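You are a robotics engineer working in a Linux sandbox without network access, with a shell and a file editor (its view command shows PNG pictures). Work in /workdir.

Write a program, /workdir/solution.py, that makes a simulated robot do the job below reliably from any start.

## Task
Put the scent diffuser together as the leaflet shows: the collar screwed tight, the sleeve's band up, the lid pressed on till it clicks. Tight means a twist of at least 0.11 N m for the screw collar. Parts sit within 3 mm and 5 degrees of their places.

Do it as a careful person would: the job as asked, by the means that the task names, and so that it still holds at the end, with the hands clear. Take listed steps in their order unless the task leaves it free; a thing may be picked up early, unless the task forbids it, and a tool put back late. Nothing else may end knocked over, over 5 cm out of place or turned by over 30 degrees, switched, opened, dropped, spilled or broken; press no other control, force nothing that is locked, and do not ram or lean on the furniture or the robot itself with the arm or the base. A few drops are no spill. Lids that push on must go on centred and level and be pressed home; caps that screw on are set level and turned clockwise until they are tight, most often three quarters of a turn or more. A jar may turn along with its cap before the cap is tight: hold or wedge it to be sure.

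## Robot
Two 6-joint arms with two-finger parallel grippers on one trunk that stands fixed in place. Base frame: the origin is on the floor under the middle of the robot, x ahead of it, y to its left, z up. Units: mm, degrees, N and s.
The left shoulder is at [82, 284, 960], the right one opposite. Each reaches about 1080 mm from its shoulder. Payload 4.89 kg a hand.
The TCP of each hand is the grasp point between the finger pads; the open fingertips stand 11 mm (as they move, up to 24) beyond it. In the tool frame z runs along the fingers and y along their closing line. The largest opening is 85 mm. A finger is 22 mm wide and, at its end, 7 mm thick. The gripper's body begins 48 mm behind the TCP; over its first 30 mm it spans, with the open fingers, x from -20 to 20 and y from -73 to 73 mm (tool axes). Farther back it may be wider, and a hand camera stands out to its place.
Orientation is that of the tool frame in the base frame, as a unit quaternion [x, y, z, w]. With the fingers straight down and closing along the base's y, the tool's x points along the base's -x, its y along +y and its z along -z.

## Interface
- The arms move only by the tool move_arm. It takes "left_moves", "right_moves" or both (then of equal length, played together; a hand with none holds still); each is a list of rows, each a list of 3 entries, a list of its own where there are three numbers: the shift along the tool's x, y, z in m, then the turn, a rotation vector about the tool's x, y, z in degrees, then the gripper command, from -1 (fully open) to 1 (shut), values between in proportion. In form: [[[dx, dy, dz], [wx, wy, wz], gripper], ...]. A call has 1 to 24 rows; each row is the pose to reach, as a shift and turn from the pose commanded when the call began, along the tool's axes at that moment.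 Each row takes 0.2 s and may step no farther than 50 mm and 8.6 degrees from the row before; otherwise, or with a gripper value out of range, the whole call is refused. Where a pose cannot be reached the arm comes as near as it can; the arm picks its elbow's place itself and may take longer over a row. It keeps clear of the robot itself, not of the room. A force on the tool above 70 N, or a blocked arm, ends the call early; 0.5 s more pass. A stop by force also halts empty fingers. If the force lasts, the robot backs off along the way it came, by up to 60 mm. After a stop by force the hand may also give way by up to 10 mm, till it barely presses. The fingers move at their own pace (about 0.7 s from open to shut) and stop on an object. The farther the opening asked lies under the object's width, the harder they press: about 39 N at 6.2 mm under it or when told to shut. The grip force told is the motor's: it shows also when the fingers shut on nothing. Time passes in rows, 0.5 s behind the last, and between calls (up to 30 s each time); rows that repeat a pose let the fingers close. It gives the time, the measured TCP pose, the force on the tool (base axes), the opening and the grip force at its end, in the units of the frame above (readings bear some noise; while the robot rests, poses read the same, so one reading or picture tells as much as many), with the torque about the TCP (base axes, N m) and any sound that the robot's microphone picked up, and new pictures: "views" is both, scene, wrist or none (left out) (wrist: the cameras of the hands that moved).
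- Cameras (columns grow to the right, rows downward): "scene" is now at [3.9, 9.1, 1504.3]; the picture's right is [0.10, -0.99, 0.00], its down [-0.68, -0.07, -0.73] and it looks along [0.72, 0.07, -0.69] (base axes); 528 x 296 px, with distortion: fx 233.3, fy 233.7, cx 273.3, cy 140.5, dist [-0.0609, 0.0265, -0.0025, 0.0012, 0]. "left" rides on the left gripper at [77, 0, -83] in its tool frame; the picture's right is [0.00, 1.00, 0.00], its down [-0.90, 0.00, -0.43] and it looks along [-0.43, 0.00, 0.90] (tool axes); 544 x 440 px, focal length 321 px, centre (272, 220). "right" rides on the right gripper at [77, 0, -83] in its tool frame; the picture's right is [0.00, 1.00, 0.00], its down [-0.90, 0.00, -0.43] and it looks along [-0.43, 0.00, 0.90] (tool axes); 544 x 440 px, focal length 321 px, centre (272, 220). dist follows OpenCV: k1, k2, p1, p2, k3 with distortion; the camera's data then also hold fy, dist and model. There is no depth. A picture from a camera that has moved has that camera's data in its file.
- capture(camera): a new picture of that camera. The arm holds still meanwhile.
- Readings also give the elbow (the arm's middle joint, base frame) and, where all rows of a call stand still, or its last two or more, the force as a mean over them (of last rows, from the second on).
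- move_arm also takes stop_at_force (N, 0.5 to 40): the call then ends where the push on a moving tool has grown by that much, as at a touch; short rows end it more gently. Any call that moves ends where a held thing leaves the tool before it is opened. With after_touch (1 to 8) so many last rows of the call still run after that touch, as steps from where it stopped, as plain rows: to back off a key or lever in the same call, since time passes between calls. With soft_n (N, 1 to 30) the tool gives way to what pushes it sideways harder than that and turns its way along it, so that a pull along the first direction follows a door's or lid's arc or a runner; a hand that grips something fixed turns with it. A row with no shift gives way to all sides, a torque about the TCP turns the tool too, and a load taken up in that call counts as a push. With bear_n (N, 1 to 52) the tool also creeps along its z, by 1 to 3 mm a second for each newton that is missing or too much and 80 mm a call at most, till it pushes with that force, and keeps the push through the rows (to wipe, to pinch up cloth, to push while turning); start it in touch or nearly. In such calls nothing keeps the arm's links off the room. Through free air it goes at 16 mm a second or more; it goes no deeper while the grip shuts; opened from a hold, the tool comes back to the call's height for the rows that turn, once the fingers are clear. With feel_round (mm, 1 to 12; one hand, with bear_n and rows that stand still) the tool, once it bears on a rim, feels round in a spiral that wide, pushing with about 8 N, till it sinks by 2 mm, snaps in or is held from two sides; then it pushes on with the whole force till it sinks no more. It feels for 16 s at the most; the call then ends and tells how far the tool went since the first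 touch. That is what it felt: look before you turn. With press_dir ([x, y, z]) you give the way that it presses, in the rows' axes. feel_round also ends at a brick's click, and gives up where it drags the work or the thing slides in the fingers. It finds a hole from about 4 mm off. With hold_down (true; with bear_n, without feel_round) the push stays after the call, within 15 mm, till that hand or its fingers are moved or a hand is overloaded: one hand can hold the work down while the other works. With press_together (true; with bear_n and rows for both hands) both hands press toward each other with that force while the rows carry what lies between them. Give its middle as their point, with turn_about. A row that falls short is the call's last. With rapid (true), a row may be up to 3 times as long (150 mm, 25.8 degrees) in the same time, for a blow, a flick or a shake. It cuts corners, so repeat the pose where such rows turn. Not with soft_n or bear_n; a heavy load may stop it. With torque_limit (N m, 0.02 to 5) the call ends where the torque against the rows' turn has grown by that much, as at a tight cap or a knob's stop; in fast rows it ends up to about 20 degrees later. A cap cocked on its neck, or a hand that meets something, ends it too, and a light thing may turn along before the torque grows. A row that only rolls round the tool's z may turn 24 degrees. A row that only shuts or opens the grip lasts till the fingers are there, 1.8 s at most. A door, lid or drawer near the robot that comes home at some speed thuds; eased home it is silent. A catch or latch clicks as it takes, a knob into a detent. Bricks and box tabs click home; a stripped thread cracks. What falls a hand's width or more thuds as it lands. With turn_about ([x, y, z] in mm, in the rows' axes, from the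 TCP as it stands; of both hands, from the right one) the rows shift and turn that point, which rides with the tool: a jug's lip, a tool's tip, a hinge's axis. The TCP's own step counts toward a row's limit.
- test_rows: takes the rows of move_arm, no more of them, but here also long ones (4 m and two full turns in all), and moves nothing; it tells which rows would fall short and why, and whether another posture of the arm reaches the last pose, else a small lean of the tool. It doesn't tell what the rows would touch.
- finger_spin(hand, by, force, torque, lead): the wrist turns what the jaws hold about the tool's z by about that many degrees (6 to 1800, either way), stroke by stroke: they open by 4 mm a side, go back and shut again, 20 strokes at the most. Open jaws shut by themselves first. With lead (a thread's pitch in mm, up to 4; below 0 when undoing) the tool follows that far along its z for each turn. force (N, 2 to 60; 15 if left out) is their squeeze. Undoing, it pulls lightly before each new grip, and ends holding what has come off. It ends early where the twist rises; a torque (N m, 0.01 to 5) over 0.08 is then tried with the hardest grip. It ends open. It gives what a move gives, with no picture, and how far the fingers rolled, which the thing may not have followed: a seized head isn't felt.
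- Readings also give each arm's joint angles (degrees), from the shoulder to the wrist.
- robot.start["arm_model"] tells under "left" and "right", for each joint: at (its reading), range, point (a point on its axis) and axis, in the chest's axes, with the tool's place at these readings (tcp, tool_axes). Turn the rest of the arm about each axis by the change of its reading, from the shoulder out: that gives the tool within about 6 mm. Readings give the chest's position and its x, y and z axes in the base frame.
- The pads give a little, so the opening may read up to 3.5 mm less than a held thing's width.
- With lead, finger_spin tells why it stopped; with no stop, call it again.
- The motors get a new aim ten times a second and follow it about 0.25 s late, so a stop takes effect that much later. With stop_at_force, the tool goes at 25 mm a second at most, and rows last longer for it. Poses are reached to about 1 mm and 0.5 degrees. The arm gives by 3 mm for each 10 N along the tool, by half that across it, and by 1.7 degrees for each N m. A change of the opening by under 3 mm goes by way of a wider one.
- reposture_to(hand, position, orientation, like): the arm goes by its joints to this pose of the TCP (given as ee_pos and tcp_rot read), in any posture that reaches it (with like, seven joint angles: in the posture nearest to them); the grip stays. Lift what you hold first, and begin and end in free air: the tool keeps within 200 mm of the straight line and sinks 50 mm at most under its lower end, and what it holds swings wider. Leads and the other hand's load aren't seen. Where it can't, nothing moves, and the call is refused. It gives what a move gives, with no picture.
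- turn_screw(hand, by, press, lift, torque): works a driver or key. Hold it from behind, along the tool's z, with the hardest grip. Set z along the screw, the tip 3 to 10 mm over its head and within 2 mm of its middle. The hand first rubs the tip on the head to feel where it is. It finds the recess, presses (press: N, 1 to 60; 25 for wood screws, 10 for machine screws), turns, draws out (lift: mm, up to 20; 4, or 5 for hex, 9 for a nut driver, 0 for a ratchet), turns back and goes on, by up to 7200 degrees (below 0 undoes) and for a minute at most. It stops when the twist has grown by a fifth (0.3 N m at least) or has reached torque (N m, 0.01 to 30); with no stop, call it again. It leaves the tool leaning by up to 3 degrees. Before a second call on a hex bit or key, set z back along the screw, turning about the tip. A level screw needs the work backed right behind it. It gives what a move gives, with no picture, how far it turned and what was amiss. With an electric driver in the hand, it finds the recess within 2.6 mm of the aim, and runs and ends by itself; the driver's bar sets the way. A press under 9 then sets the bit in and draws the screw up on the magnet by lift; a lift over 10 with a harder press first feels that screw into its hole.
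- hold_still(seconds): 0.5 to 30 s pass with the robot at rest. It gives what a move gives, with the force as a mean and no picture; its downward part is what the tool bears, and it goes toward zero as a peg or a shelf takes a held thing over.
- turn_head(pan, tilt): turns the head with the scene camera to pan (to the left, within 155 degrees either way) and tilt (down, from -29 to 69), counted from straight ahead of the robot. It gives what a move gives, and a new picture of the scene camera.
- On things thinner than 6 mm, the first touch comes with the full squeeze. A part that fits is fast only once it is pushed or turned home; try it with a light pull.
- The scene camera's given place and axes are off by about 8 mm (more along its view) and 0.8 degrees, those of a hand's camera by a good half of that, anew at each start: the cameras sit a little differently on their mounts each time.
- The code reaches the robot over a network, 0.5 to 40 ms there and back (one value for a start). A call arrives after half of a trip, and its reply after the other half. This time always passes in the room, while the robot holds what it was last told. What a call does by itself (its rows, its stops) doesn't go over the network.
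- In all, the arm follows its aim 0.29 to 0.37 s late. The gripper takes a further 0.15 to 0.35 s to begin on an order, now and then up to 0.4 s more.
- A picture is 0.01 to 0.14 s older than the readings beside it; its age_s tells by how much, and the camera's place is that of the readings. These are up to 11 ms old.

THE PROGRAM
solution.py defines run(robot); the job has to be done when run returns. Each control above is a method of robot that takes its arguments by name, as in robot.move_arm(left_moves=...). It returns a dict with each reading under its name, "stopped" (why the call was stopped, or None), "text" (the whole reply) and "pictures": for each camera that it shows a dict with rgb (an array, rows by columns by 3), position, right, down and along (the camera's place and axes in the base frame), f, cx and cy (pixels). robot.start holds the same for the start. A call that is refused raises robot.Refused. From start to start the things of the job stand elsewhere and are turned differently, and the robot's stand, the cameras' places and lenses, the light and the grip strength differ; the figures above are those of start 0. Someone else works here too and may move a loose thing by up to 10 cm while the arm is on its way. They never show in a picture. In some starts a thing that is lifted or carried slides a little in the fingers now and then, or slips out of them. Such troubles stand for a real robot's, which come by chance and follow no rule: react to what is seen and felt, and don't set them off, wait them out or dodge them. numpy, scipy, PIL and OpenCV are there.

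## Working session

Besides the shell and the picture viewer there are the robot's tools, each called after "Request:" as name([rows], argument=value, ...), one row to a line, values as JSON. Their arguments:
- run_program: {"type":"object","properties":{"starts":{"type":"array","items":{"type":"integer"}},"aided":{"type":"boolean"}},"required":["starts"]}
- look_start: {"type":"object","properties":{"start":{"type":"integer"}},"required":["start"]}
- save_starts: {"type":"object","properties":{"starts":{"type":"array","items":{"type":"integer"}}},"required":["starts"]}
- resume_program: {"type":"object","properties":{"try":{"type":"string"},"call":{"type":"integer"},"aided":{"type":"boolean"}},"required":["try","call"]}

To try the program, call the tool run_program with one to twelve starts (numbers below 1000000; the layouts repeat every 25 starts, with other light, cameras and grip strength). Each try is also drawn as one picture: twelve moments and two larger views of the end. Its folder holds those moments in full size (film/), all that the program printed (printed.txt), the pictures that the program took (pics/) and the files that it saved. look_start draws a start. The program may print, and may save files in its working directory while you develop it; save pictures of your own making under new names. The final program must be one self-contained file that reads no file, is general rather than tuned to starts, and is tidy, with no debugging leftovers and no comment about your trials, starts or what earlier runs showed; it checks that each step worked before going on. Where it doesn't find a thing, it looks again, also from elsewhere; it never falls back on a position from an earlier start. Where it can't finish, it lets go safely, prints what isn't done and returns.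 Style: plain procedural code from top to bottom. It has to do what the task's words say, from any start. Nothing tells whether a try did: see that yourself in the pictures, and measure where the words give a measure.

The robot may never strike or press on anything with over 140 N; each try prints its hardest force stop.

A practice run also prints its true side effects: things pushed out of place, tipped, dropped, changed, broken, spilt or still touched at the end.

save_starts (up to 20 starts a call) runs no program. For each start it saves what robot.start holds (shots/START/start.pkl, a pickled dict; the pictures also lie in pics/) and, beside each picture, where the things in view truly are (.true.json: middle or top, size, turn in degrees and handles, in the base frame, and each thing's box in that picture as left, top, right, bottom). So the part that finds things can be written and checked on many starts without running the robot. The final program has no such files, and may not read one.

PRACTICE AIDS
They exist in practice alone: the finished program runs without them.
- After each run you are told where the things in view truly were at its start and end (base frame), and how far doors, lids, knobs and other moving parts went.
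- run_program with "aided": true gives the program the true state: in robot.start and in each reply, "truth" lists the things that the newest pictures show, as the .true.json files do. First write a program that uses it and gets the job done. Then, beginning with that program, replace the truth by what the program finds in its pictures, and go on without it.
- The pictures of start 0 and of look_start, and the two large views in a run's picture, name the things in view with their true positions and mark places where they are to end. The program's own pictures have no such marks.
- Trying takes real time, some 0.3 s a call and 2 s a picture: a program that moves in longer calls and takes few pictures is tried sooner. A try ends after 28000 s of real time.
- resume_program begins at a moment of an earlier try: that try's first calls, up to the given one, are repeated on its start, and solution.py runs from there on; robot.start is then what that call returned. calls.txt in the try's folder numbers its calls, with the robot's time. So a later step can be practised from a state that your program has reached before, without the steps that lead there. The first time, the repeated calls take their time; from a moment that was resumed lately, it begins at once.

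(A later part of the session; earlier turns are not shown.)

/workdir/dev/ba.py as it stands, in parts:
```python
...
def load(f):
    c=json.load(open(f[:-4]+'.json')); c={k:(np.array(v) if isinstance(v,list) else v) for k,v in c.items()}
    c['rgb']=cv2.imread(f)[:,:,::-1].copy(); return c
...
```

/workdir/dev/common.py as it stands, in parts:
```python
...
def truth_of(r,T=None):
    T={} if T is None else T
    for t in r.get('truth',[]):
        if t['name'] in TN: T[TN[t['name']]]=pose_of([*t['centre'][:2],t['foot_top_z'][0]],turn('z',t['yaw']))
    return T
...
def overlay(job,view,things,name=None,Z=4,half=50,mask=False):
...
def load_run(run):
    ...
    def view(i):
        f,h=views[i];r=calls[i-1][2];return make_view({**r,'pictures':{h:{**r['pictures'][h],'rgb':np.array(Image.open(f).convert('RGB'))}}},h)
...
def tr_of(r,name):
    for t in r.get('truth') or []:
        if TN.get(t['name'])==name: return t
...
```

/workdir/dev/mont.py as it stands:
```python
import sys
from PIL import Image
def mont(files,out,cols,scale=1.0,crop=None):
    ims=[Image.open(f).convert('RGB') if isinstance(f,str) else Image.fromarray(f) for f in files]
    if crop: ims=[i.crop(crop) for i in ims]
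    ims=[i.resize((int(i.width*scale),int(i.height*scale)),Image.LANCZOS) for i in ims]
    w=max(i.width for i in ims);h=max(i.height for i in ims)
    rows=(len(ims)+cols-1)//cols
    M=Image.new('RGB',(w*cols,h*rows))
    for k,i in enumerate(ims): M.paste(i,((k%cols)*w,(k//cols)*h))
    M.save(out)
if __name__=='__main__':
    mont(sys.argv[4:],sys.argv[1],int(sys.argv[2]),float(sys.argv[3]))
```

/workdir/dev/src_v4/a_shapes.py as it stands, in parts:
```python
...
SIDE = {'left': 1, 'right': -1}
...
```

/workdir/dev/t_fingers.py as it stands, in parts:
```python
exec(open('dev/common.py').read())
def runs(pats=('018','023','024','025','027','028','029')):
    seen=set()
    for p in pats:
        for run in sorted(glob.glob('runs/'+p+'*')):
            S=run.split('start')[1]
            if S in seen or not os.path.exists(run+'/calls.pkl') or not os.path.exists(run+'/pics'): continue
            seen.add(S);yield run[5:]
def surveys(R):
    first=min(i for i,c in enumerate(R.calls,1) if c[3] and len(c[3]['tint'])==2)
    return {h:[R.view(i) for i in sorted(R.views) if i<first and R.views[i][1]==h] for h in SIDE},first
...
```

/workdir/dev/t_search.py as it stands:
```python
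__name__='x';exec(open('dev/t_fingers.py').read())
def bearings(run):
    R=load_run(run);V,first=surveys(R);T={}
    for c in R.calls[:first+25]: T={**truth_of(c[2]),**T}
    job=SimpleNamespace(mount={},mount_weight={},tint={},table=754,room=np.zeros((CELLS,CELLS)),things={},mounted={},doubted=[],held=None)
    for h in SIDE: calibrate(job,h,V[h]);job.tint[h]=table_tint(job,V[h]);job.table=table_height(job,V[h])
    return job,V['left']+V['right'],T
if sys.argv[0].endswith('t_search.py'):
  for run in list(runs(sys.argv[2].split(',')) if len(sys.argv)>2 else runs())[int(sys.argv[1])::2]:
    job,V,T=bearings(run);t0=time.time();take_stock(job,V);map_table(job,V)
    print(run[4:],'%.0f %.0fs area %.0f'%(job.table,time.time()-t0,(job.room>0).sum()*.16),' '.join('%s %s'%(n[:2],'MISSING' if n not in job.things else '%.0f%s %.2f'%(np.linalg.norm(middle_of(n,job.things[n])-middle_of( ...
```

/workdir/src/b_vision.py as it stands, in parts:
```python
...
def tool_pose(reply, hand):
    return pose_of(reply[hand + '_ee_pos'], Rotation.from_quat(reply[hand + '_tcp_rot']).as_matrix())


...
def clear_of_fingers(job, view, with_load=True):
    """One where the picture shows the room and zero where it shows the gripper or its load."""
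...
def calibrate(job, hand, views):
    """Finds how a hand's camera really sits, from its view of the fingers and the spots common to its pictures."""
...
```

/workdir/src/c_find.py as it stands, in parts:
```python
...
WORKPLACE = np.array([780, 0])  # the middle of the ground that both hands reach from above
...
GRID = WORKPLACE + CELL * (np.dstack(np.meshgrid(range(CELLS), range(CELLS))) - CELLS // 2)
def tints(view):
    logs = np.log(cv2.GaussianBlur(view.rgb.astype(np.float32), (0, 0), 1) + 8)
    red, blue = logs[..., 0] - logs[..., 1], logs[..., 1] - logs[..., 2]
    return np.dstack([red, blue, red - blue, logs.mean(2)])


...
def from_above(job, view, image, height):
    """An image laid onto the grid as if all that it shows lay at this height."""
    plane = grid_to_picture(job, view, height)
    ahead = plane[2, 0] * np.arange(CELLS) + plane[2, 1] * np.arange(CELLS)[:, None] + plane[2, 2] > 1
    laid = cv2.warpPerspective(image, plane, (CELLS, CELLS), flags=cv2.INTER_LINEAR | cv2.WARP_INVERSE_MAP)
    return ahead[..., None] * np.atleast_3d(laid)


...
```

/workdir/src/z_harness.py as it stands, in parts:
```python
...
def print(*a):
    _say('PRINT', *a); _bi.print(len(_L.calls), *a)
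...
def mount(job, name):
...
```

Request:
run_program(starts=[96,97,98,99,100,101,102,103], aided=true)

```text
start 96: the program ran to its end; ended at 892 s after 437 calls; force stops 0; side effects: none; picture: runs/034_start96/film.png
truly, at the start (base frame, mm): diffuser base middle [804.0, -32.0, 759.0], turned -98.0 degrees; square flask middle [683.0, -74.0, 773.0], turned 149.0 degrees; mist nozzle middle [907.0, 94.0, 782.0], turned -166.0 degrees; diffuser sleeve middle [791.0, -163.0, 787.0], turned 158.0 degrees; screw collar middle [918.0, -100.0, 747.0], turned 84.0 degrees; diffuser lid middle [680.0, -143.0, 754.0], turned -179.0 degrees; folded teal t-shirt middle [776.0, 252.0, 771.0], turned -89.0 degrees; folded teal t-shirt middle [774.0, 255.0, 750.0], turned -91.0 degrees; face cloth middle [988.0, -462.0, 853.0], its own corners [[863.0, -335.0, 853.0], [859.0, -577.0, 854.0], [1104.0, -584.0, 853.0], [1109.0, -342.0, 854.0]], 100% lying open; drying block middle [907.0, 94.0, 765.0], turned -76.0 degrees
truly, at the end (base frame, mm): diffuser base middle [802.0, -33.0, 759.0], turned -102.0 degrees; diffuser sleeve middle [802.0, -33.0, 817.0], turned 149.0 degrees; diffuser lid middle [802.0, -33.0, 873.0], turned -135.0 degrees
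65 Setback: the flask is no longer between the fingers
168 Setback: the collar is no longer between the fingers
305 Setback: the sleeve is not where it was
437 The diffuser is put together.

start 97: the program ran to its end; ended at 1149 s after 482 calls; force stops 0; side effects: none; picture: runs/034_start97/film.png
truly, at the start (base frame, mm): diffuser base middle [783.0, -54.0, 759.0], turned -116.0 degrees; square flask middle [848.0, -143.0, 773.0], turned -144.0 degrees; mist nozzle middle [958.0, -97.0, 782.0], turned 100.0 degrees; diffuser sleeve middle [722.0, 64.0, 787.0], turned 134.0 degrees; screw collar middle [818.0, 55.0, 747.0], turned 173.0 degrees; diffuser lid middle [766.0, -267.0, 754.0], turned -53.0 degrees; face cloth middle [619.0, -495.0, 853.0], its own corners [[622.0, -316.0, 853.0], [447.0, -485.0, 854.0], [616.0, -664.0, 853.0], [790.0, -495.0, 854.0]], 100% lying open; small spray bottle trigger middle [825.0, -612.0, 1030.0], turned to -0.0 degrees (shut 0.0, open 20.0); small spray bottle middle [803.0, -634.0, 962.0], turned -135.0 degrees
truly, at the end (base frame, mm): diffuser base middle [734.0, -1.0, 759.0], turned -107.0 degrees; square flask middle [733.0, -1.0, 783.0], turned -107.0 degrees; mist nozzle middle [810.0, -54.0, 750.0], turned 80.0 degrees; diffuser sleeve middle [714.0, 76.0, 787.0], turned 127.0 degrees; screw collar middle [818.0, 55.0, 747.0], turned 173.0 degrees; diffuser lid middle [766.0, -267.0, 754.0], turned -53.0 degrees; face cloth middle [619.0, -495.0, 853.0], its own corners [[622.0, -316.0, 853.0], [447.0, -485.0, 854.0], [616.0, -664.0, 853.0], [790.0, -495.0, 854.0]], 100% lying open; small spray bottle trigger middle [825.0, -612.0, 1030.0], turned to -0.0 degrees (shut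 0.0, open 20.0)
truly, parts that move: small spray bottle trigger turns from 0 (shut) to 20 (open) degrees: -0 at the start, -0 to -0 on the way, -0 at the end
70 Setback: the flask has slipped and hangs askew
142 Setback: the nozzle is no longer between the fingers
161 Setback: the nozzle does not sit as it should
179 Setback: the nozzle does not sit as it should
201 Setback: the nozzle is not where it was
224 Setback: the nozzle is not where it was
247 Setback: the nozzle is not where it was
331 Setback: the fingers did not close on the nozzle as they should
413 Setback: the hand met something on its way to the nozzle
449 Setback: the fingers did not close on the nozzle as they should
477 Setback: the hand met something on its way to the nozzle
482 Not done: set the nozzle in, set the collar on, screw the collar tight, set the sleeve on, set the lid on, press the lid home

start 98: the program ran to its end; ended at 715 s after 346 calls; force stops 0; side effects: none; picture: runs/034_start98/film.png
truly, at the start (base frame, mm): diffuser base middle [633.0, -218.0, 759.0], turned 129.0 degrees; square flask middle [815.0, -174.0, 773.0], turned 137.0 degrees; diffuser sleeve middle [784.0, -258.0, 787.0], turned -177.0 degrees; screw collar middle [739.0, -52.0, 747.0], turned 159.0 degrees; diffuser lid middle [581.0, -119.0, 754.0], turned -35.0 degrees; face cloth middle [549.0, -565.0, 853.0], its own corners [[551.0, -387.0, 853.0], [376.0, -556.0, 854.0], [545.0, -734.0, 853.0], [720.0, -566.0, 854.0]], 100% lying open; folded teal t-shirt middle [904.0, 89.0, 771.0], turned -134.0 degrees; folded teal t-shirt middle [905.0, 93.0, 750.0], turned -136.0 degrees; small spray bottle trigger middle [754.0, -683.0, 1030.0], turned to -0.0 degrees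 (shut 0.0, open 20.0); drying block middle [878.0, -116.0, 765.0], turned -133.0 degrees
truly, at the end (base frame, mm): diffuser base middle [634.0, -219.0, 759.0], turned 130.0 degrees; diffuser sleeve middle [633.0, -218.0, 817.0], turned -167.0 degrees; diffuser lid middle [633.0, -218.0, 873.0], turned -36.0 degrees; face cloth middle [549.0, -565.0, 853.0], its own corners [[551.0, -387.0, 853.0], [376.0, -556.0, 854.0], [545.0, -734.0, 853.0], [720.0, -566.0, 854.0]], 100% lying open; small spray bottle middle [733.0, -704.0, 962.0], turned -135.0 degrees
truly, parts that move: small spray bottle trigger turns from 0 (shut) to 20 (open) degrees: -0 at the start, -0 to -0 on the way, -0 at the end
70 Setback: the flask is no longer between the fingers
161 Setback: the collar is no longer between the fingers
346 The diffuser is put together.

start 99: the program ran to its end; ended at 719 s after 356 calls; force stops 0; side effects: none; picture: runs/034_start99/film.png
truly, at the start (base frame, mm): diffuser base middle [689.0, -100.0, 759.0], turned -20.0 degrees; square flask middle [681.0, 109.0, 773.0], turned -1.0 degrees; mist nozzle middle [915.0, -101.0, 782.0], turned 148.0 degrees; diffuser sleeve middle [755.0, 74.0, 787.0], turned 40.0 degrees; screw collar middle [792.0, -147.0, 747.0], turned -115.0 degrees; diffuser lid middle [590.0, 19.0, 754.0], turned 76.0 degrees; face cloth middle [549.0, -495.0, 853.0], its own corners [[551.0, -316.0, 853.0], [376.0, -485.0, 854.0], [545.0, -664.0, 853.0], [720.0, -495.0, 854.0]], 100% lying open; small spray bottle trigger middle [754.0, -612.0, 1030.0], turned to -0.0 degrees (shut 0.0, open 20.0); small spray bottle middle [733.0, -634.0, 962.0], turned -135.0 degrees
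truly, at the end (base frame, mm): diffuser base middle [690.0, -100.0, 759.0], turned -20.0 degrees; square flask middle [690.0, -100.0, 783.0], turned -21.0 degrees; diffuser sleeve middle [689.0, -100.0, 817.0], turned 29.0 degrees; screw collar middle [690.0, -100.0, 814.0], turned -114.0 degrees; diffuser lid middle [689.0, -100.0, 873.0], turned -20.0 degrees; face cloth middle [549.0, -495.0, 853.0], its own corners [[551.0, -316.0, 853.0], [376.0, -485.0, 854.0], [545.0, -664.0, 853.0], [720.0, -495.0, 854.0]], 100% lying open; small spray bottle trigger middle [754.0, -612.0, 1030.0], turned to -0.0 degrees (shut 0.0, open 20.0); small spray bottle middle [733.0, -634.0, 962.0], turned -135.0 degrees
truly, parts that move: small spray bottle trigger turns from 0 (shut) to 20 (open) degrees: -0 at the start, -0 to -0 on the way, -0 at the end
62 Setback: the flask is no longer between the fingers
170 Setback: the collar is no longer between the fingers
356 The diffuser is put together.

start 100: the program ran to its end; ended at 827 s after 394 calls; force stops 0; side effects: none; picture: runs/034_start100/film.png
truly, at the start (base frame, mm): diffuser base middle [885.0, 2.0, 759.0], turned 48.0 degrees; square flask middle [773.0, 101.0, 773.0], turned 160.0 degrees; mist nozzle middle [896.0, 148.0, 782.0], turned 163.0 degrees; diffuser sleeve middle [826.0, -103.0, 787.0], turned -132.0 degrees; screw collar middle [770.0, 181.0, 747.0], turned 95.0 degrees; diffuser lid middle [710.0, -5.0, 754.0], turned -131.0 degrees; face cloth middle [655.0, -389.0, 853.0], its own corners [[657.0, -210.0, 853.0], [482.0, -379.0, 854.0], [651.0, -557.0, 853.0], [826.0, -389.0, 854.0]], 100% lying open; drying block middle [896.0, 148.0, 765.0], turned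 -107.0 degrees
truly, at the end (base frame, mm): diffuser base middle [885.0, 2.0, 759.0], turned 48.0 degrees; diffuser sleeve middle [885.0, 2.0, 817.0], turned -130.0 degrees; diffuser lid middle [885.0, 2.0, 873.0], turned -86.0 degrees; face cloth middle [655.0, -389.0, 853.0], its own corners [[657.0, -210.0, 853.0], [482.0, -379.0, 854.0], [651.0, -557.0, 853.0], [826.0, -389.0, 854.0]], 100% lying open; small spray bottle trigger middle [860.0, -506.0, 1030.0], turned to -0.0 degrees (shut 0.0, open 20.0)
truly, parts that move: small spray bottle trigger turns from 0 (shut) to 20 (open) degrees: -0 at the start, -0 to -0 on the way, -0 at the end
58 Setback: the flask is no longer between the fingers
138 Setback: the fingers did not close on the collar as they should
168 Setback: the collar is no longer between the fingers
198 Setback: the collar is no longer between the fingers
394 The diffuser is put together.

start 101: the program ran to its end; ended at 796 s after 359 calls; force stops 0; side effects: none; picture: runs/034_start101/film.png
truly, at the start (base frame, mm): diffuser base middle [860.0, -49.0, 759.0], turned -97.0 degrees; square flask middle [728.0, -91.0, 773.0], turned 68.0 degrees; mist nozzle middle [859.0, 62.0, 782.0], turned 178.0 degrees; diffuser sleeve middle [934.0, -185.0, 787.0], turned 81.0 degrees; screw collar middle [704.0, 19.0, 747.0], turned -133.0 degrees; diffuser lid middle [784.0, -155.0, 754.0], turned -90.0 degrees; folded teal t-shirt middle [776.0, 252.0, 771.0], turned -89.0 degrees; folded teal t-shirt middle [774.0, 255.0, 750.0], turned -91.0 degrees; drying block middle [859.0, 62.0, 765.0], turned -92.0 degrees
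truly, at the end (base frame, mm): diffuser base middle [860.0, -49.0, 759.0], turned -97.0 degrees; square flask middle [860.0, -49.0, 783.0], turned 82.0 degrees; mist nozzle middle [860.0, -49.0, 808.0], turned 170.0 degrees; diffuser sleeve middle [860.0, -48.0, 817.0], turned 87.0 degrees; screw collar middle [860.0, -49.0, 814.0], turned -141.0 degrees; diffuser lid middle [860.0, -48.0, 873.0], turned -13.0 degrees
62 Setback: the flask is no longer between the fingers
150 Setback: the collar is no longer between the fingers
298 Setback: the lid cannot be brought to its place
359 The diffuser is put together.

start 102: the program ran to its end; ended at 1185 s after 510 calls; force stops 0; side effects: none; picture: runs/034_start102/film.png
truly, at the start (base frame, mm): diffuser base middle [784.0, -31.0, 759.0], turned -48.0 degrees; square flask middle [692.0, -83.0, 773.0], turned 138.0 degrees; diffuser sleeve middle [805.0, -156.0, 787.0], turned 44.0 degrees; screw collar middle [617.0, 30.0, 747.0], turned 49.0 degrees; diffuser lid middle [686.0, 68.0, 754.0], turned -57.0 degrees; face cloth middle [619.0, -424.0, 853.0], its own corners [[622.0, -246.0, 853.0], [447.0, -414.0, 854.0], [616.0, -593.0, 853.0], [790.0, -424.0, 854.0]], 100% lying open; small spray bottle trigger middle [825.0, -541.0, 1030.0], turned to -0.0 degrees (shut 0.0, open 20.0); small spray bottle middle [803.0, -563.0, 962.0], turned -135.0 degrees; folded teal t-shirt middle [974.0, 231.0, 771.0], turned -134.0 degrees
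truly, at the end (base frame, mm): diffuser base middle [784.0, -31.0, 759.0], turned -48.0 degrees; square flask middle [768.0, 156.0, 756.0], turned 0.0 degrees; diffuser sleeve middle [805.0, -156.0, 787.0], turned 44.0 degrees; screw collar middle [617.0, 30.0, 747.0], turned 49.0 degrees; diffuser lid middle [686.0, 68.0, 754.0], turned -57.0 degrees; face cloth middle [619.0, -424.0, 853.0], its own corners [[622.0, -246.0, 853.0], [447.0, -414.0, 854.0], [616.0, -593.0, 853.0], [790.0, -424.0, 854.0]], 100% lying open; small spray bottle trigger middle [825.0, -541.0, 1030.0], turned to -0.0 degrees (shut 0.0, open 20.0); small spray bottle middle [803.0, -563.0, 962.0], turned -135.0 degrees
truly, parts that move: small spray bottle trigger turns from 0 (shut) to 20 (open) degrees: -0 at the start, -0 to -0 on the way, -0 at the end
15 Setback: the pictures of the table do not agree
30 Setback: the pictures of the table do not agree
45 Setback: the pictures of the table do not agree
119 Setback: the flask has slipped and hangs askew
183 Setback: the flask is not where it was
222 Setback: the flask is not where it was
261 Setback: the flask is not where it was
300 Setback: the flask is not where it was
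339 Setback: the flask is not where it was
379 Setback: the flask is not where it was
422 Setback: the flask is not where it was
463 Setback: the flask is not where it was
506 Setback: the flask is not where it was
510 Not done: set the flask in, set the nozzle in, set the collar on, screw the collar tight, set the sleeve on, set the lid on, press the lid home

start 103: the program ran to its end; ended at 927 s after 431 calls; force stops 0; side effects: none; picture: runs/034_start103/film.png
truly, at the start (base frame, mm): diffuser base middle [873.0, 122.0, 759.0], turned -54.0 degrees; square flask middle [840.0, -77.0, 773.0], turned 158.0 degrees; diffuser sleeve middle [776.0, 20.0, 787.0], turned -7.0 degrees; screw collar middle [753.0, 193.0, 747.0], turned -138.0 degrees; diffuser lid middle [915.0, -108.0, 754.0], turned -117.0 degrees; face cloth middle [655.0, -389.0, 853.0], its own corners [[657.0, -210.0, 853.0], [482.0, -379.0, 854.0], [651.0, -557.0, 853.0], [826.0, -389.0, 854.0]], 100% lying open
truly, at the end (base frame, mm): diffuser base middle [873.0, 122.0, 759.0], turned -54.0 degrees; mist nozzle middle [872.0, 122.0, 808.0], turned 166.0 degrees; diffuser sleeve middle [873.0, 122.0, 817.0], turned 1.0 degrees; screw collar middle [873.0, 123.0, 814.0], turned -146.0 degrees; diffuser lid middle [873.0, 122.0, 873.0], turned -97.0 degrees; face cloth middle [655.0, -389.0, 853.0], its own corners [[657.0, -210.0, 853.0], [482.0, -379.0, 854.0], [651.0, -557.0, 853.0], [826.0, -389.0, 854.0]], 100% lying open; small spray bottle trigger middle [860.0, -506.0, 1030.0], turned to -0.0 degrees (shut 0.0, open 20.0)
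truly, parts that move: small spray bottle trigger turns from 0 (shut) to 20 (open) degrees: -0 at the start, -0 to -0 on the way, -0 at the end
71 Setback: the flask is no longer between the fingers
237 Setback: the collar is no longer between the fingers
431 The diffuser is put together.
```

```bash
cd /workdir; awk '$1>=60' runs/034_start97/log.txt | grep -v "measure base" | cut -c1-165 | head -90
```

```text
 61   152 measure flask [-0.6 -0.6 -0.1] lean 0.0/0 yaw 0.6 0.83 
 67   163 pick_up flask [-0.4  0.1 -0.1] lean 0.2/0 yaw 0.6 gap 32.1 
 67   163 INJECT flask row 2 of 8 call 1
 69   168 !! TRUTH base moved [-43.  46.   0.] to [740.0, -8.0, 759.0] tilt 0 -> 0 down 
 69   168 !! TRUTH sleeve moved [-3.  4.  0.] to [719.0, 68.0, 787.0] tilt 0 -> 0 down 
 70   168 PRINT Setback: the flask has slipped and hangs askew
 73   174 follow_slide flask True [-0.2  1.7 -0.9] lean 0.3/2 yaw 11.3 0.64 
 79   181    call right [856.0, -177.8, 821.8] F [-0.3, 0.0, 0.9] T [0.0, 0.02, 0.0] gap 17.5  the force on the tool changed by 
 81   185 set_down done 
 93   205 gone base [ 42.7 -46.5  -0.4] lean 0.0/0 yaw -4.8 5 
 93   205 search base [-0.3  0.6 -0.8] lean 0.0/0 yaw 0.1 0.82 (3s)
 93   205 search flask [0.6 0.3 0.1] lean 0.0/0 yaw 0.3 0.82 (3s)
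 93   205 plan_mounting flask ('right', 38, 20, 5) 
103   231 measure flask [ 0.4 -0.3 -0.3] lean 0.0/0 yaw 0.2 0.79 
106   236 measure flask [ 0.4 -0.3 -0.2] lean 0.0/0 yaw 0.4 0.80 
110   244 pick_up flask [-0.6 -0.5 -0.2] lean 0.2/0 yaw 0.5 gap 32.1 
113   251 follow_slide flask False [-0.7 -0.3  0.1] lean 0.1/0 yaw 0.1 0.77 
116   256 follow_slide flask False [-0.2 -0.   0.1] lean 0.1/0 yaw 0.1 0.76 
121   265    call right [739.0, -10.3, 804.7] F [0.1, -0.2, 0.7] T [0.03, -0.09, 0.0] gap 32.1  the force on the tool changed by 
121   265 insert flask off seat [-0.25 -0.34 -0.03] 
127   276 check_seat flask off [-0.87  0.13  0.42] truth [-0.2 -0.1  0.2] lean 1.0/0 yaw 2.4 
127   276 plan_mounting nozzle ('right', 65, 15, 15) 
131   285 measure nozzle [ 0.2 -0.2  0.2] lean 0.0/0 0.81 
133   288 measure nozzle [ 0.1 -0.1  0.2] lean 0.0/0 0.82 
140   299 pick_up nozzle [0.3 0.4 0.2] lean 0.0/1 gap 11.9 
142   305 !! TRUTH nozzle slid [ 28.7 -36.  122.1] to [810.0, -53.0, 750.0] tilt 0 -> 96 down [ 0.26 -0.    0.97]
142   305    call right [781.8, -30.0, 916.0] F [0.9, -0.3, -1.1] T [0.06, 0.13, 0.04] gap 0.0 thud the held thing left the tool; th 
142   305 PRINT Setback: the nozzle is no longer between the fingers
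156   329 search nozzle [-72.6  43.8  58.8] lean 0.0/96 0.55 (8s)
161   348 PRINT Setback: the nozzle does not sit as it should
175   372 search nozzle [-72.6  45.1  58.9] lean 0.0/96 0.54 (8s)
179   390 PRINT Setback: the nozzle does not sit as it should
193   413 search nozzle [-73.   43.3  58.4] lean 0.0/96 0.56 (8s)
193   413 plan_mounting nozzle ('right', 36, 23, 0) 
201   439 measure nozzle None 0.49 
201   439 PRINT Setback: the nozzle is not where it was
214   462 search nozzle [-86.7 136.1  -1.3] lean 99.1/96 0.52 (7s)
224   494 search nozzle None False (6s)
224   494 PRINT Setback: the nozzle is not where it was
238   523 search nozzle [-62.1 110.   -2.1] lean 97.3/96 0.58 (7s)
247   548 search nozzle None False (5s)
247   548 PRINT Setback: the nozzle is not where it was
260   576 search nozzle None False (7s)
275   612 search nozzle None False (8s)
288   645 search nozzle None False (8s)
300   677 search nozzle None False (8s)
312   710 search nozzle [-1.3  2.8 -1.3] lean 93.4/96 0.60 (7s)
320   734 search nozzle [-0.6  0.4  0.1] lean 95.5/96 0.70 (6s)
320   734 examine nozzle [-0.6  0.4  0.1] lean 95.5/96 (6s)
320   734 plan_mounting nozzle None 
320   734 plan_stopover nozzle ('right', 12, 3, -5, array([ 862.81, -144.  ,  752.08]), array([-0.99,  0.  , -0.1 ])) (1s)
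324   751 measure nozzle [-0.5  0.5  0.3] lean 95.8/96 0.75 
326   754 measure nozzle [-0.6  0.4  0.5] lean 95.8/96 0.78 
331   763 PRINT Setback: the fingers did not close on the nozzle as they should
345   787 search nozzle None False (6s)
358   821 search nozzle None False (8s)
368   850 search nozzle None False (9s)
382   884 search nozzle None False (6s)
396   917 search nozzle [-0.2  0.9 -0.4] lean 96.5/96 0.67 (8s)
406   951 search nozzle [-0.2  0.3  0.3] lean 96.3/96 0.71 (6s)
406   951 examine nozzle [-0.2  0.3  0.3] lean 96.3/96 (6s)
406   951 plan_mounting nozzle None 
406   951 plan_stopover nozzle ('right', 28, 2, 0, array([ 862.81, -144.  ,  752.08]), array([-0.99,  0.  , -0.1 ])) (1s)
410   967 measure nozzle [-0.5  0.3  1. ] lean 96.0/96 0.75 
412   970 measure nozzle [-0.6  0.3  1.1] lean 95.7/96 0.78 
413   974    call right [797.2, -54.5, 788.9] F [0.4, -0.2, 0.0] T [-0.03, 0.07, -0.03] gap 31.8  the force on the tool changed by 
413   974 PRINT Setback: the hand met something on its way to the nozzle
414   976 !! TRUTH base moved [-1.  3.  0.] to [739.0, -5.0, 759.0] tilt 0 -> 0 down 
414   976 !! TRUTH flask moved [-1.  3.  0.] to [738.0, -5.0, 783.0] tilt 0 -> 0 down 
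414   976 !! TRUTH sleeve moved [-2.  4.  0.] to [717.0, 72.0, 787.0] tilt 0 -> 0 down 
428  1000 search nozzle [-0.2  0.6  1.1] lean 96.1/96 0.65 (9s)
437  1028 search nozzle [-0.3  0.4  0.6] lean 96.4/96 0.75 (6s)
437  1028 examine nozzle [-0.3  0.4  0.6] lean 96.4/96 (6s)
437  1028 plan_mounting nozzle None 
437  1028 plan_stopover nozzle ('right', 32, -178, 0, array([ 845.4 , -174.14,  752.08]), array([-0.5 ,  0.86, -0.1 ])) (1s)
441  1044 measure nozzle [-0.4  0.4  0.8] lean 95.9/96 0.79 
444  1053 measure nozzle [-0.3  0.3  0.6] lean 96.3/96 0.79 
449  1062 PRINT Setback: the fingers did not close on the nozzle as they should
462  1086 search nozzle [ 0.3 -0.5 -0.4] lean 94.0/96 0.62 (10s)
470  1114 search nozzle [-0.4 -0.6  0.1] lean 96.3/96 0.74 (7s)
470  1114 examine nozzle [-0.4 -0.6  0.1] lean 96.3/96 (7s)
470  1114 plan_mounting nozzle None 
470  1114 plan_stopover nozzle ('right', 53, 2, 0, array([ 862.81, -144.  ,  752.08]), array([-0.99,  0.  , -0.1 ])) (2s)
474  1132 measure nozzle [-0.6 -0.5  0.8] lean 95.8/96 0.76 
476  1135 measure nozzle [-0.8 -0.5  0.9] lean 95.7/96 0.78 
477  1139 !! TRUTH base moved [-3.  1.  0.] to [736.0, -4.0, 759.0] tilt 0 -> 0 down 
477  1139    call right [792.0, -55.9, 783.0] F [0.5, -0.2, 0.6] T [-0.05, 0.01, 0.03] gap 32.2  the force on the tool changed by 
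477  1139 PRINT Setback: the hand met something on its way to the nozzle
478  1141 !! TRUTH base moved [-1.  3.  0.] to [735.0, -1.0, 759.0] tilt 0 -> 0 down 
478  1141 !! TRUTH flask moved [-4.  4.  0.] to [734.0, -1.0, 783.0] tilt 0 -> 0 down 
```

```bash
cd /workdir && awk '$1<=225' runs/034_start102/log.txt | cut -c1-175 | head -60
```

```text
 15    25 PRINT Setback: the pictures of the table do not agree
 30    53 PRINT Setback: the pictures of the table do not agree
 45    82 PRINT Setback: the pictures of the table do not agree
 61   111 table_height 746.8499999999999 
 76   140 table_height 738.8499999999999 
 76   140 search base [-0.1 -0.  -1.4] lean 0.0/0 yaw -0.4 0.83 (20s)
 76   140 search sleeve [-0.7  0.1  0.3] lean 0.0/0 0.86 (15s)
 76   140 search lid [-0.8 -0.3  0.2] lean 0.0/0 0.79 (11s)
 76   140 search block [-0.1 -0.2 -0.4] lean 0.0/0 yaw 0.3 0.69 (11s)
 76   140 search flask [-0.4 -0.2 -0.2] lean 0.0/0 yaw -0.1 0.79 (5s)
 76   140 search collar None False (3s)
 76   140 search nozzle [-0.  -0.2  0.4] lean 0.0/0 0.77 
 84   186 calibrate_on_parts right [-0.63 -2.05  4.3   0.1  -0.06 -0.21] ba[ 0.1  0.1 -0.6] sl[ 0.  -0.1  0.6] li[-0.5 -0.2  0.4] bl[ 1.   0.2 -0.2] fl[ 0.  -0.3 -0.4] no[0.5 
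 95   211 calibrate_on_parts left [ 0.16 -2.83  4.03  0.16 -0.05 -0.16] ba[-0.1  0.  -0.4] sl[-0.7  0.2  0.8] li[-0.3 -0.3  0.2] bl[ 0.2 -0.4  0.2] fl[-0.  -0.1  0.1] no[-0.1 
 95   211 plan_mounting flask ('right', 32, 49, 0) 
101   227 measure base [-0.3 -0.1 -0.6] lean 0.0/0 yaw -0.6 0.79 
107   237 measure flask [ 0.3 -0.1 -0.8] lean 0.0/0 yaw 0.9 0.82 
109   241 measure flask [ 0.3 -0.1 -0.9] lean 0.0/0 yaw 0.7 0.84 
116   252 pick_up flask [-0.3  0.5 -0.9] lean 0.3/0 yaw 0.4 gap 31.9 
116   252 INJECT flask row 2 of 8 call 1
118   257 !! TRUTH flask slid [ 25.3   2.  -11.4] to [759.0, -50.0, 813.0] tilt 1 -> 51 down [-0. -0.  1.]
119   258 PRINT Setback: the flask has slipped and hangs askew
122   264 follow_slide flask True [ 9.3 -1.6 -1.3] lean 0.1/50 yaw -3.3 0.56 
128   272    call right [691.5, -23.6, 816.6] F [0.6, -0.3, 0.3] T [0.02, -0.01, 0.03] gap 17.8  the force on the tool changed by 
130   275 set_down done 
143   296 search flask [-0.3  0.5  0.1] lean 90.4/90 yaw -25.1 0.81 (12s)
143   296 search collar [0.  0.6 0.3] lean 0.0/0 0.91 
151   327 search flask [-0.1  0.6 -0. ] lean 91.9/90 yaw 3.7 0.81 (12s)
151   327 examine flask [-0.1  0.6 -0. ] lean 91.9/90 yaw 3.7 (13s)
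151   327 plan_mounting flask None 
151   327 plan_stopover flask ('left', 58, -1, -5, array([768., 189., 755.]), array([-0., -1.,  0.])) (1s)
157   356 measure flask [ 0.1  0.3 -0.2] lean 92.0/90 yaw -0.1 0.82 
159   361 measure flask [ 0.   0.3 -0.2] lean 92.1/90 yaw -0.1 0.85 
162   368 pick_up flask [ 0.   0.3 -0.2] lean 92.1/90 yaw 1.2 gap 32.1 
166   376 follow_slide flask False [-0.3  0.   0.3] lean 89.9/88 yaw 12.4 0.79 
172   384    call left [768.2, 146.0, 772.7] F [0.5, -0.2, 0.9] T [0.04, -0.01, -0.02] gap 32.1  the force on the tool changed by 
174   388 set_down done 
183   404 search flask None False 
183   404 PRINT Setback: the flask is not where it was
198   433 search flask None False (2s)
212   462 search flask [0.3 0.4 0.1] lean 90.1/90 yaw 4.9 0.82 (15s)
222   502 search flask None False 
222   502 PRINT Setback: the flask is not where it was
```

```bash
cd /workdir && python3 - <<'E'
exec(open('dev/common.py').read())
R=load_run('034_start97')
for i in list(range(324,333))+list(range(410,415))+list(range(443,451))+[476,477]:
    n,k,r,st=R.calls[i-1];h='left' if 'left_moves' in k else 'right';t=tr_of(r,'nozzle');b=tr_of(r,'base')
    print(i,r[h+'_ee_pos'],tool_pose(r,h)[:3,2],r[h+'_finger_gap'],r[h+'_force'],(r['stopped'] or '')[-30:],t and t['centre'],b and b['centre'],st['things']['base'][:3,3] if 'base' in st['things'] else None)
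job=R.job(326);print(job.things['nozzle'],job.table,list(job.things))
ims=[overlay(R.job(i),R.view(i),R.job(i).things,Z=1.4) for i in (324,326)]
Image.fromarray(np.hstack(ims)).save('/tmp/a.png')
R=load_run('034_start102');vs=sorted(R.views)
ims=[R.view(i).rgb[::-1,::-1] for i in vs[:5]]+[R.view(i).rgb[::-1,::-1] for i in vs[20:25]]+[R.view(i).rgb[::-1,::-1] for i in vs if 174<i<=183]
ims+=[0*ims[0]]*(15-len(ims))
Image.fromarray(np.vstack([np.hstack(ims[k:k+5]) for k in (0,5,10)])).resize((1700,825)).save('/tmp/b.png')
E
```

```text
324 [792.2, -46.0, 865.8] [-0. -0. -1.] 85.1 [-0.6, 0.0, 0.5]  [810.0, -53.0, 750.0] [740.0, -8.0, 759.0] [739.11  -7.43 739.81]
325 [842.4, -50.8, 838.8] [-0.09 -0.   -1.  ] 32.1 [-0.7, -0.2, 0.1]  [810.0, -53.0, 750.0] [740.0, -8.0, 759.0] [739.11  -7.43 739.81]
326 [842.3, -50.7, 839.0] [-0.09 -0.   -1.  ] 32.1 [0.0, 0.3, 0.2]  [810.0, -53.0, 750.0] [740.0, -8.0, 759.0] [739.11  -7.43 739.81]
327 [837.0, -51.0, 776.8] [-0.09 -0.   -1.  ] 32.1 [-0.6, -0.7, -0.5]  [810.0, -53.0, 750.0] [740.0, -8.0, 759.0] [739.11  -7.43 739.81]
328 [835.2, -50.1, 771.3] [-0.09 -0.01 -1.  ] 32.1 [0.6, 0.1, -0.2]  [810.0, -53.0, 750.0] [740.0, -8.0, 759.0] [739.11  -7.43 739.81]
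329 [836.2, -51.4, 769.4] [-0.09 -0.01 -1.  ] 32.1 [0.0, -0.7, -0.1]  [810.0, -53.0, 750.0] [740.0, -8.0, 759.0] [739.11  -7.43 739.81]
330 [836.2, -51.3, 769.6] [-0.09 -0.01 -1.  ] 32.1 [0.8, -0.9, 0.7]  [810.0, -53.0, 750.0] [740.0, -8.0, 759.0] [739.11  -7.43 739.81]
331 [836.4, -50.5, 769.7] [-0.09 -0.01 -1.  ] 4.0 [0.3, -0.6, -0.8]  [810.0, -52.0, 750.0] [740.0, -8.0, 759.0] [739.11  -7.43 739.81]
332 [836.4, -50.4, 769.8] [-0.09 -0.01 -1.  ] 17.9 [0.4, 1.0, 0.1]  [810.0, -55.0, 750.0] [740.0, -8.0, 759.0] [739.11  -7.43 739.81]
410 [793.8, -48.0, 865.2] [-0. -0. -1.] 84.7 [0.0, 0.3, 0.4]  [810.0, -55.0, 750.0] [740.0, -8.0, 759.0] [739.42  -7.81 739.81]
411 [833.9, -54.2, 840.4] [-0.01  0.   -1.  ] 31.8 [-0.2, -0.3, -0.1]  [810.0, -55.0, 750.0] [740.0, -8.0, 759.0] [739.42  -7.81 739.81]
412 [833.9, -54.1, 840.6] [-0.  0. -1.] 31.8 [-0.6, 0.2, 0.3]  [810.0, -55.0, 750.0] [740.0, -8.0, 759.0] [739.42  -7.81 739.81]
413 [797.2, -54.5, 788.9] [ 0.01  0.   -1.  ] 31.8 [0.4, -0.2, 0.0] , as far along as the tool got [810.0, -55.0, 750.0] [740.0, -8.0, 759.0] [739.42  -7.81 739.81]
414 [797.6, -54.7, 788.5] [ 0.01 -0.   -1.  ] 46.2 [2.3, -1.3, -1.6]  [810.0, -55.0, 750.0] [739.0, -5.0, 759.0] [739.42  -7.81 739.81]
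443 [833.5, -54.6, 840.5] [ 0. -0. -1.] 31.9 [-0.5, -0.7, 1.4]  [810.0, -55.0, 750.0] [737.0, -5.0, 759.0] [736.78  -4.34 739.81]
444 [833.6, -54.6, 840.6] [ 0. -0. -1.] 31.9 [-0.5, -1.0, 1.0]  [810.0, -55.0, 750.0] [737.0, -5.0, 759.0] [736.78  -4.34 739.81]
445 [835.0, -52.8, 776.6] [ 0. -0. -1.] 31.5 [0.2, -0.2, 0.2]  [810.0, -55.0, 750.0] [737.0, -5.0, 759.0] [736.78  -4.34 739.81]
446 [835.1, -54.2, 770.7] [ 0. -0. -1.] 31.5 [0.3, -0.1, -0.3]  [810.0, -55.0, 750.0] [737.0, -5.0, 759.0] [736.78  -4.34 739.81]
447 [833.3, -53.9, 769.7] [ 0. -0. -1.] 31.5 [0.5, -0.3, -0.9]  [810.0, -55.0, 750.0] [737.0, -5.0, 759.0] [736.78  -4.34 739.81]
448 [834.4, -54.0, 769.9] [ 0. -0. -1.] 31.5 [0.2, -0.4, 0.1]  [810.0, -55.0, 750.0] [737.0, -5.0, 759.0] [736.78  -4.34 739.81]
449 [834.2, -54.1, 770.6] [-0.    0.01 -1.  ] 3.9 [0.0, 0.1, 0.2]  [810.0, -55.0, 750.0] [737.0, -5.0, 759.0] [736.78  -4.34 739.81]
450 [834.2, -54.1, 770.6] [-0.    0.01 -1.  ] 18.0 [-0.3, -0.2, 1.1]  [810.0, -54.0, 750.0] [737.0, -5.0, 759.0] [736.78  -4.34 739.81]
476 [834.9, -52.9, 838.9] [-0. -0. -1.] 32.2 [-0.7, -0.9, 0.5]  [810.0, -54.0, 750.0] [737.0, -5.0, 759.0] [736.85  -4.29 739.81]
477 [792.0, -55.9, 783.0] [-0. -0. -1.] 32.2 [0.5, -0.2, 0.6] , as far along as the tool got [810.0, -54.0, 750.0] [736.0, -4.0, 759.0] [736.85  -4.29 739.81]
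[[  0.1    0.06  -0.99 844.25]
 [  0.    -1.    -0.06 -50.36]
 [ -0.99   0.    -0.1  753.85]
 [  0.     0.     0.     1.  ]] 739.4023465766996 ['sleeve', 'lid', 'block', 'collar', 'base', 'nozzle']
```

View /tmp/a.png

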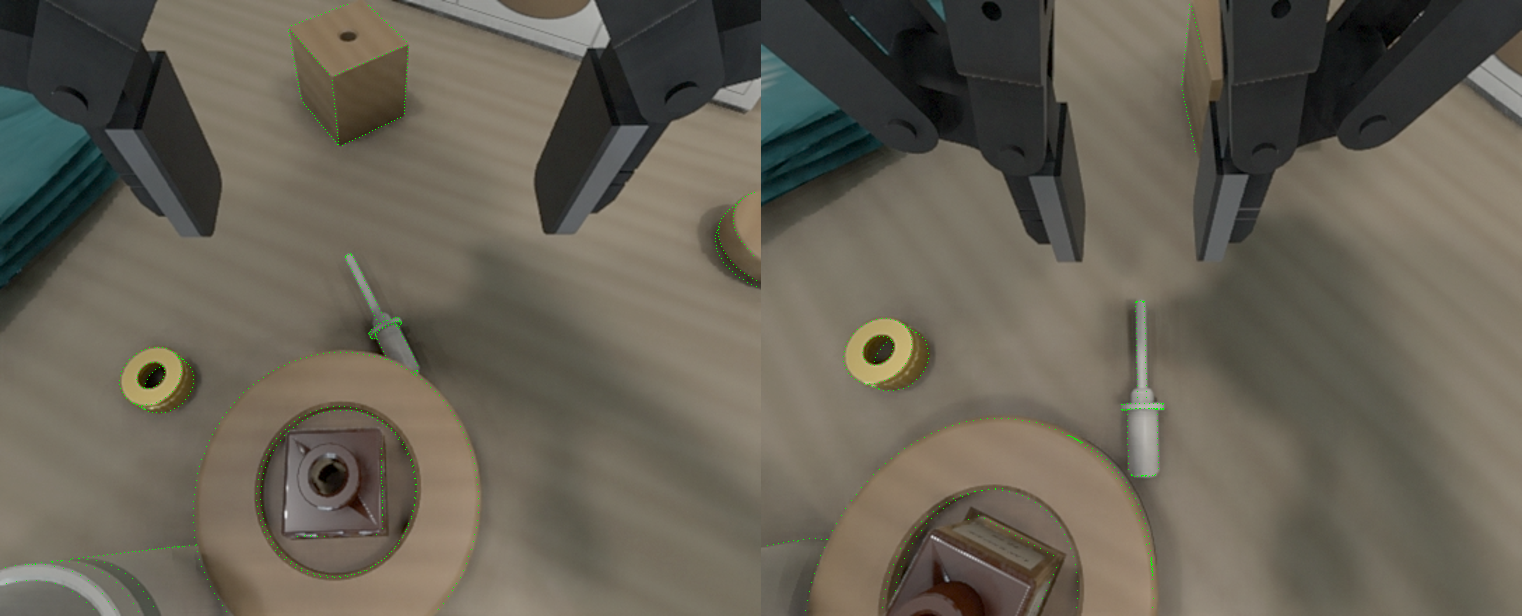

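View /tmp/b.png

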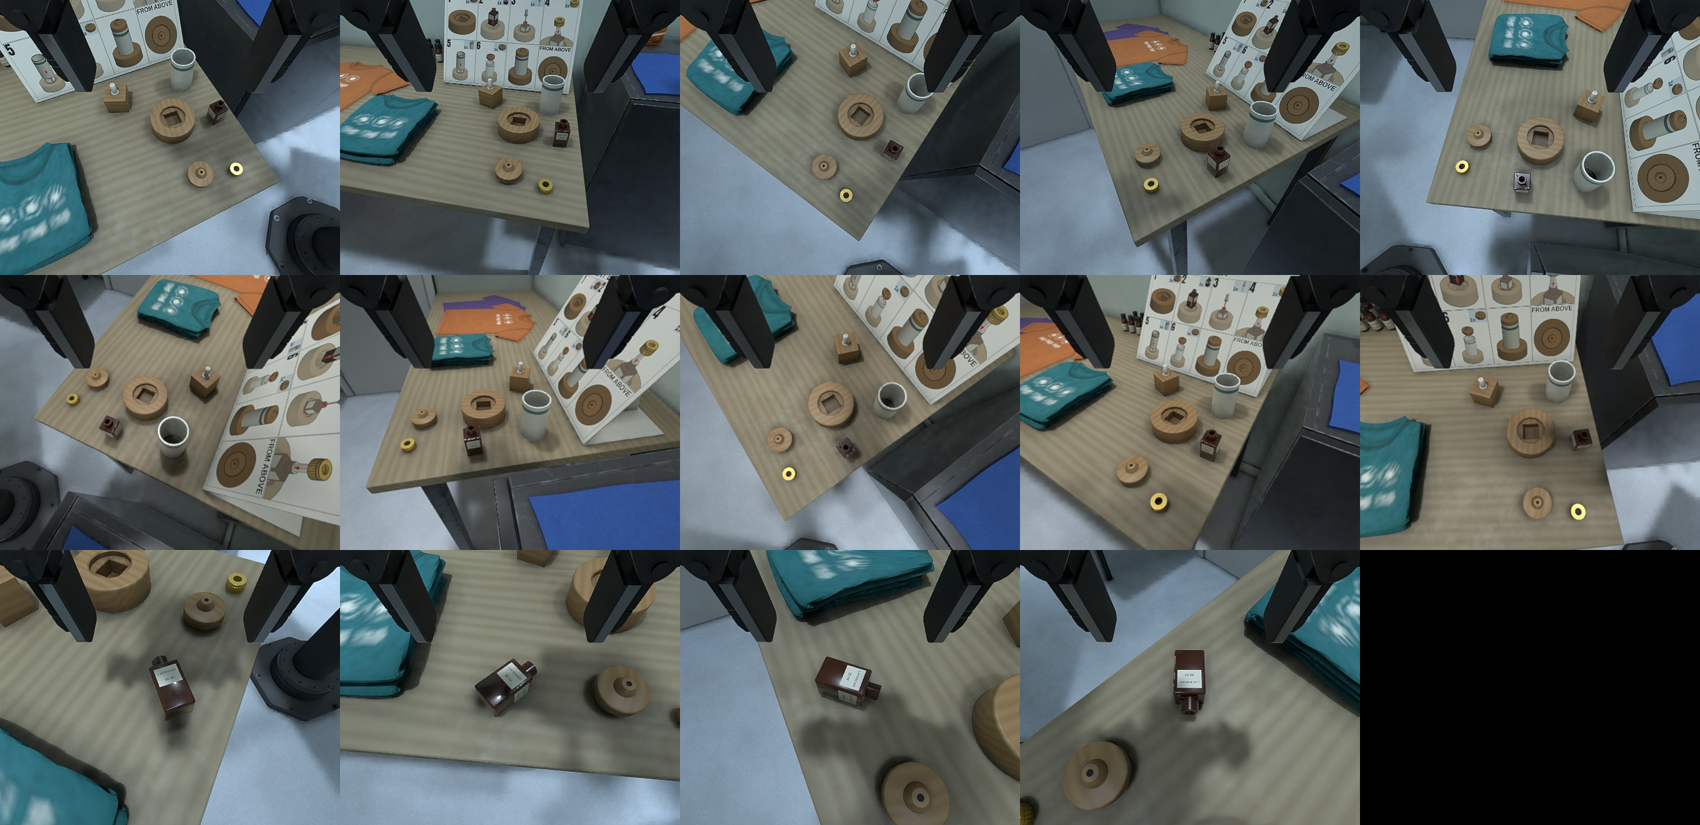

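```bash
cd /workdir && sed -i "s/'028','029'))/'028','029','034'))/" dev/t_fingers.py && cat > dev/t_tint.py <<'E'
import sys
ARG=sys.argv[1:];sys.argv=['x']
exec(open('dev/t_search.py').read())
out={}
for run in list(runs())[int(ARG[0])::2]:
    R=load_run(run);V,_=surveys(R);T={}
    for c in R.calls[:90]: T={**truth_of(c[2]),**T}
    job=SimpleNamespace(mount={},mount_weight={},table=754)
    for h in SIDE:
        vs=V[h][:5];calibrate(job,h,vs)
        laid=np.array([from_above(job, v, tints(v) * clear_of_fingers(job, v)[..., None], job.table) for v in vs])
        d=np.linalg.norm(GRID-T['base'][:2,3],axis=2);ring=laid[:,(d>75)&(d<95)].reshape(-1,4);ring=ring[ring[:,3]>3]
        out[run,h]=(laid.astype(np.float16),np.median(ring,0),job.mount[h])
pickle.dump(out,open('/tmp/tint%s.pkl'%ARG[0],'wb'))
E
export OMP_NUM_THREADS=1; (python3 dev/t_tint.py 0 & python3 dev/t_tint.py 1; wait); cat > /tmp/t.py <<'E'
exec(open('dev/common.py').read())
D={**pickle.load(open('/tmp/tint0.pkl','rb')),**pickle.load(open('/tmp/tint1.pkl','rb'))}
rows=[]
for k,(laid,true,_) in D.items():
    laid=laid.astype(np.float32);ok=laid[...,3]>3.6;w=laid[...,0]+laid[...,1]
    q=np.percentile(w[ok],[25,50])
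    W=np.exp(-(np.linalg.norm(GRID-WORKPLACE,axis=2)/170)**2)*ok
    def peaks(W):
        c,r,b=np.histogram2d(laid[...,0].ravel(),laid[...,1].ravel(),80,[(-.3,.5),(-.3,.5)],weights=W.ravel());c=cv2.GaussianBlur(c,(0,0),2)
        d=np.hypot(r[:-1,None]-true[0],b[None,:-1]-true[1]);return c[d<.06].max()/c[d>.1].max()
    rows.append((true[0]+true[1],*(true[0]+true[1]-q),true[3],peaks(W),peaks(W*(w>q[0]+.08)),peaks(ok*(w>q[0]+.12)*1.),k))
A=np.array([r[:-1] for r in rows]);print('warmth, over q25, over q50, bright, ratio gauss, gauss+rel, rel');print(len(A));print(np.percentile(A,[0,2,10,50,100],axis=0))
for r in sorted(rows)[:4]: print(np.array(r[:-1]),r[-1])
E
python3 /tmp/t.py
```

```text
warmth, over q25, over q50, bright, ratio gauss, gauss+rel, rel
126
[[ 0.1   0.19  0.02  4.21  2.27  2.27  1.3 ]
 [ 0.17  0.2   0.02  4.26  3.02  5.4   1.58]
 [ 0.24  0.26  0.04  4.34  4.95  7.04  2.38]
 [ 0.35  0.34  0.16  4.55  7.27  9.59  6.82]
 [ 0.5   0.44  0.32  4.91 16.72 42.96 17.  ]]
[0.1  0.33 0.18 4.76 8.36 8.91 2.15] ('034_start102', 'left')
[ 0.17  0.3   0.13  4.8  13.79 13.79  5.24] ('023_start41', 'right')
[0.17 0.31 0.2  4.38 6.78 6.78 6.31] ('034_start101', 'right')
[ 0.18  0.2   0.02  4.33 10.25 10.25  5.59] ('023_start40', 'right')
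```

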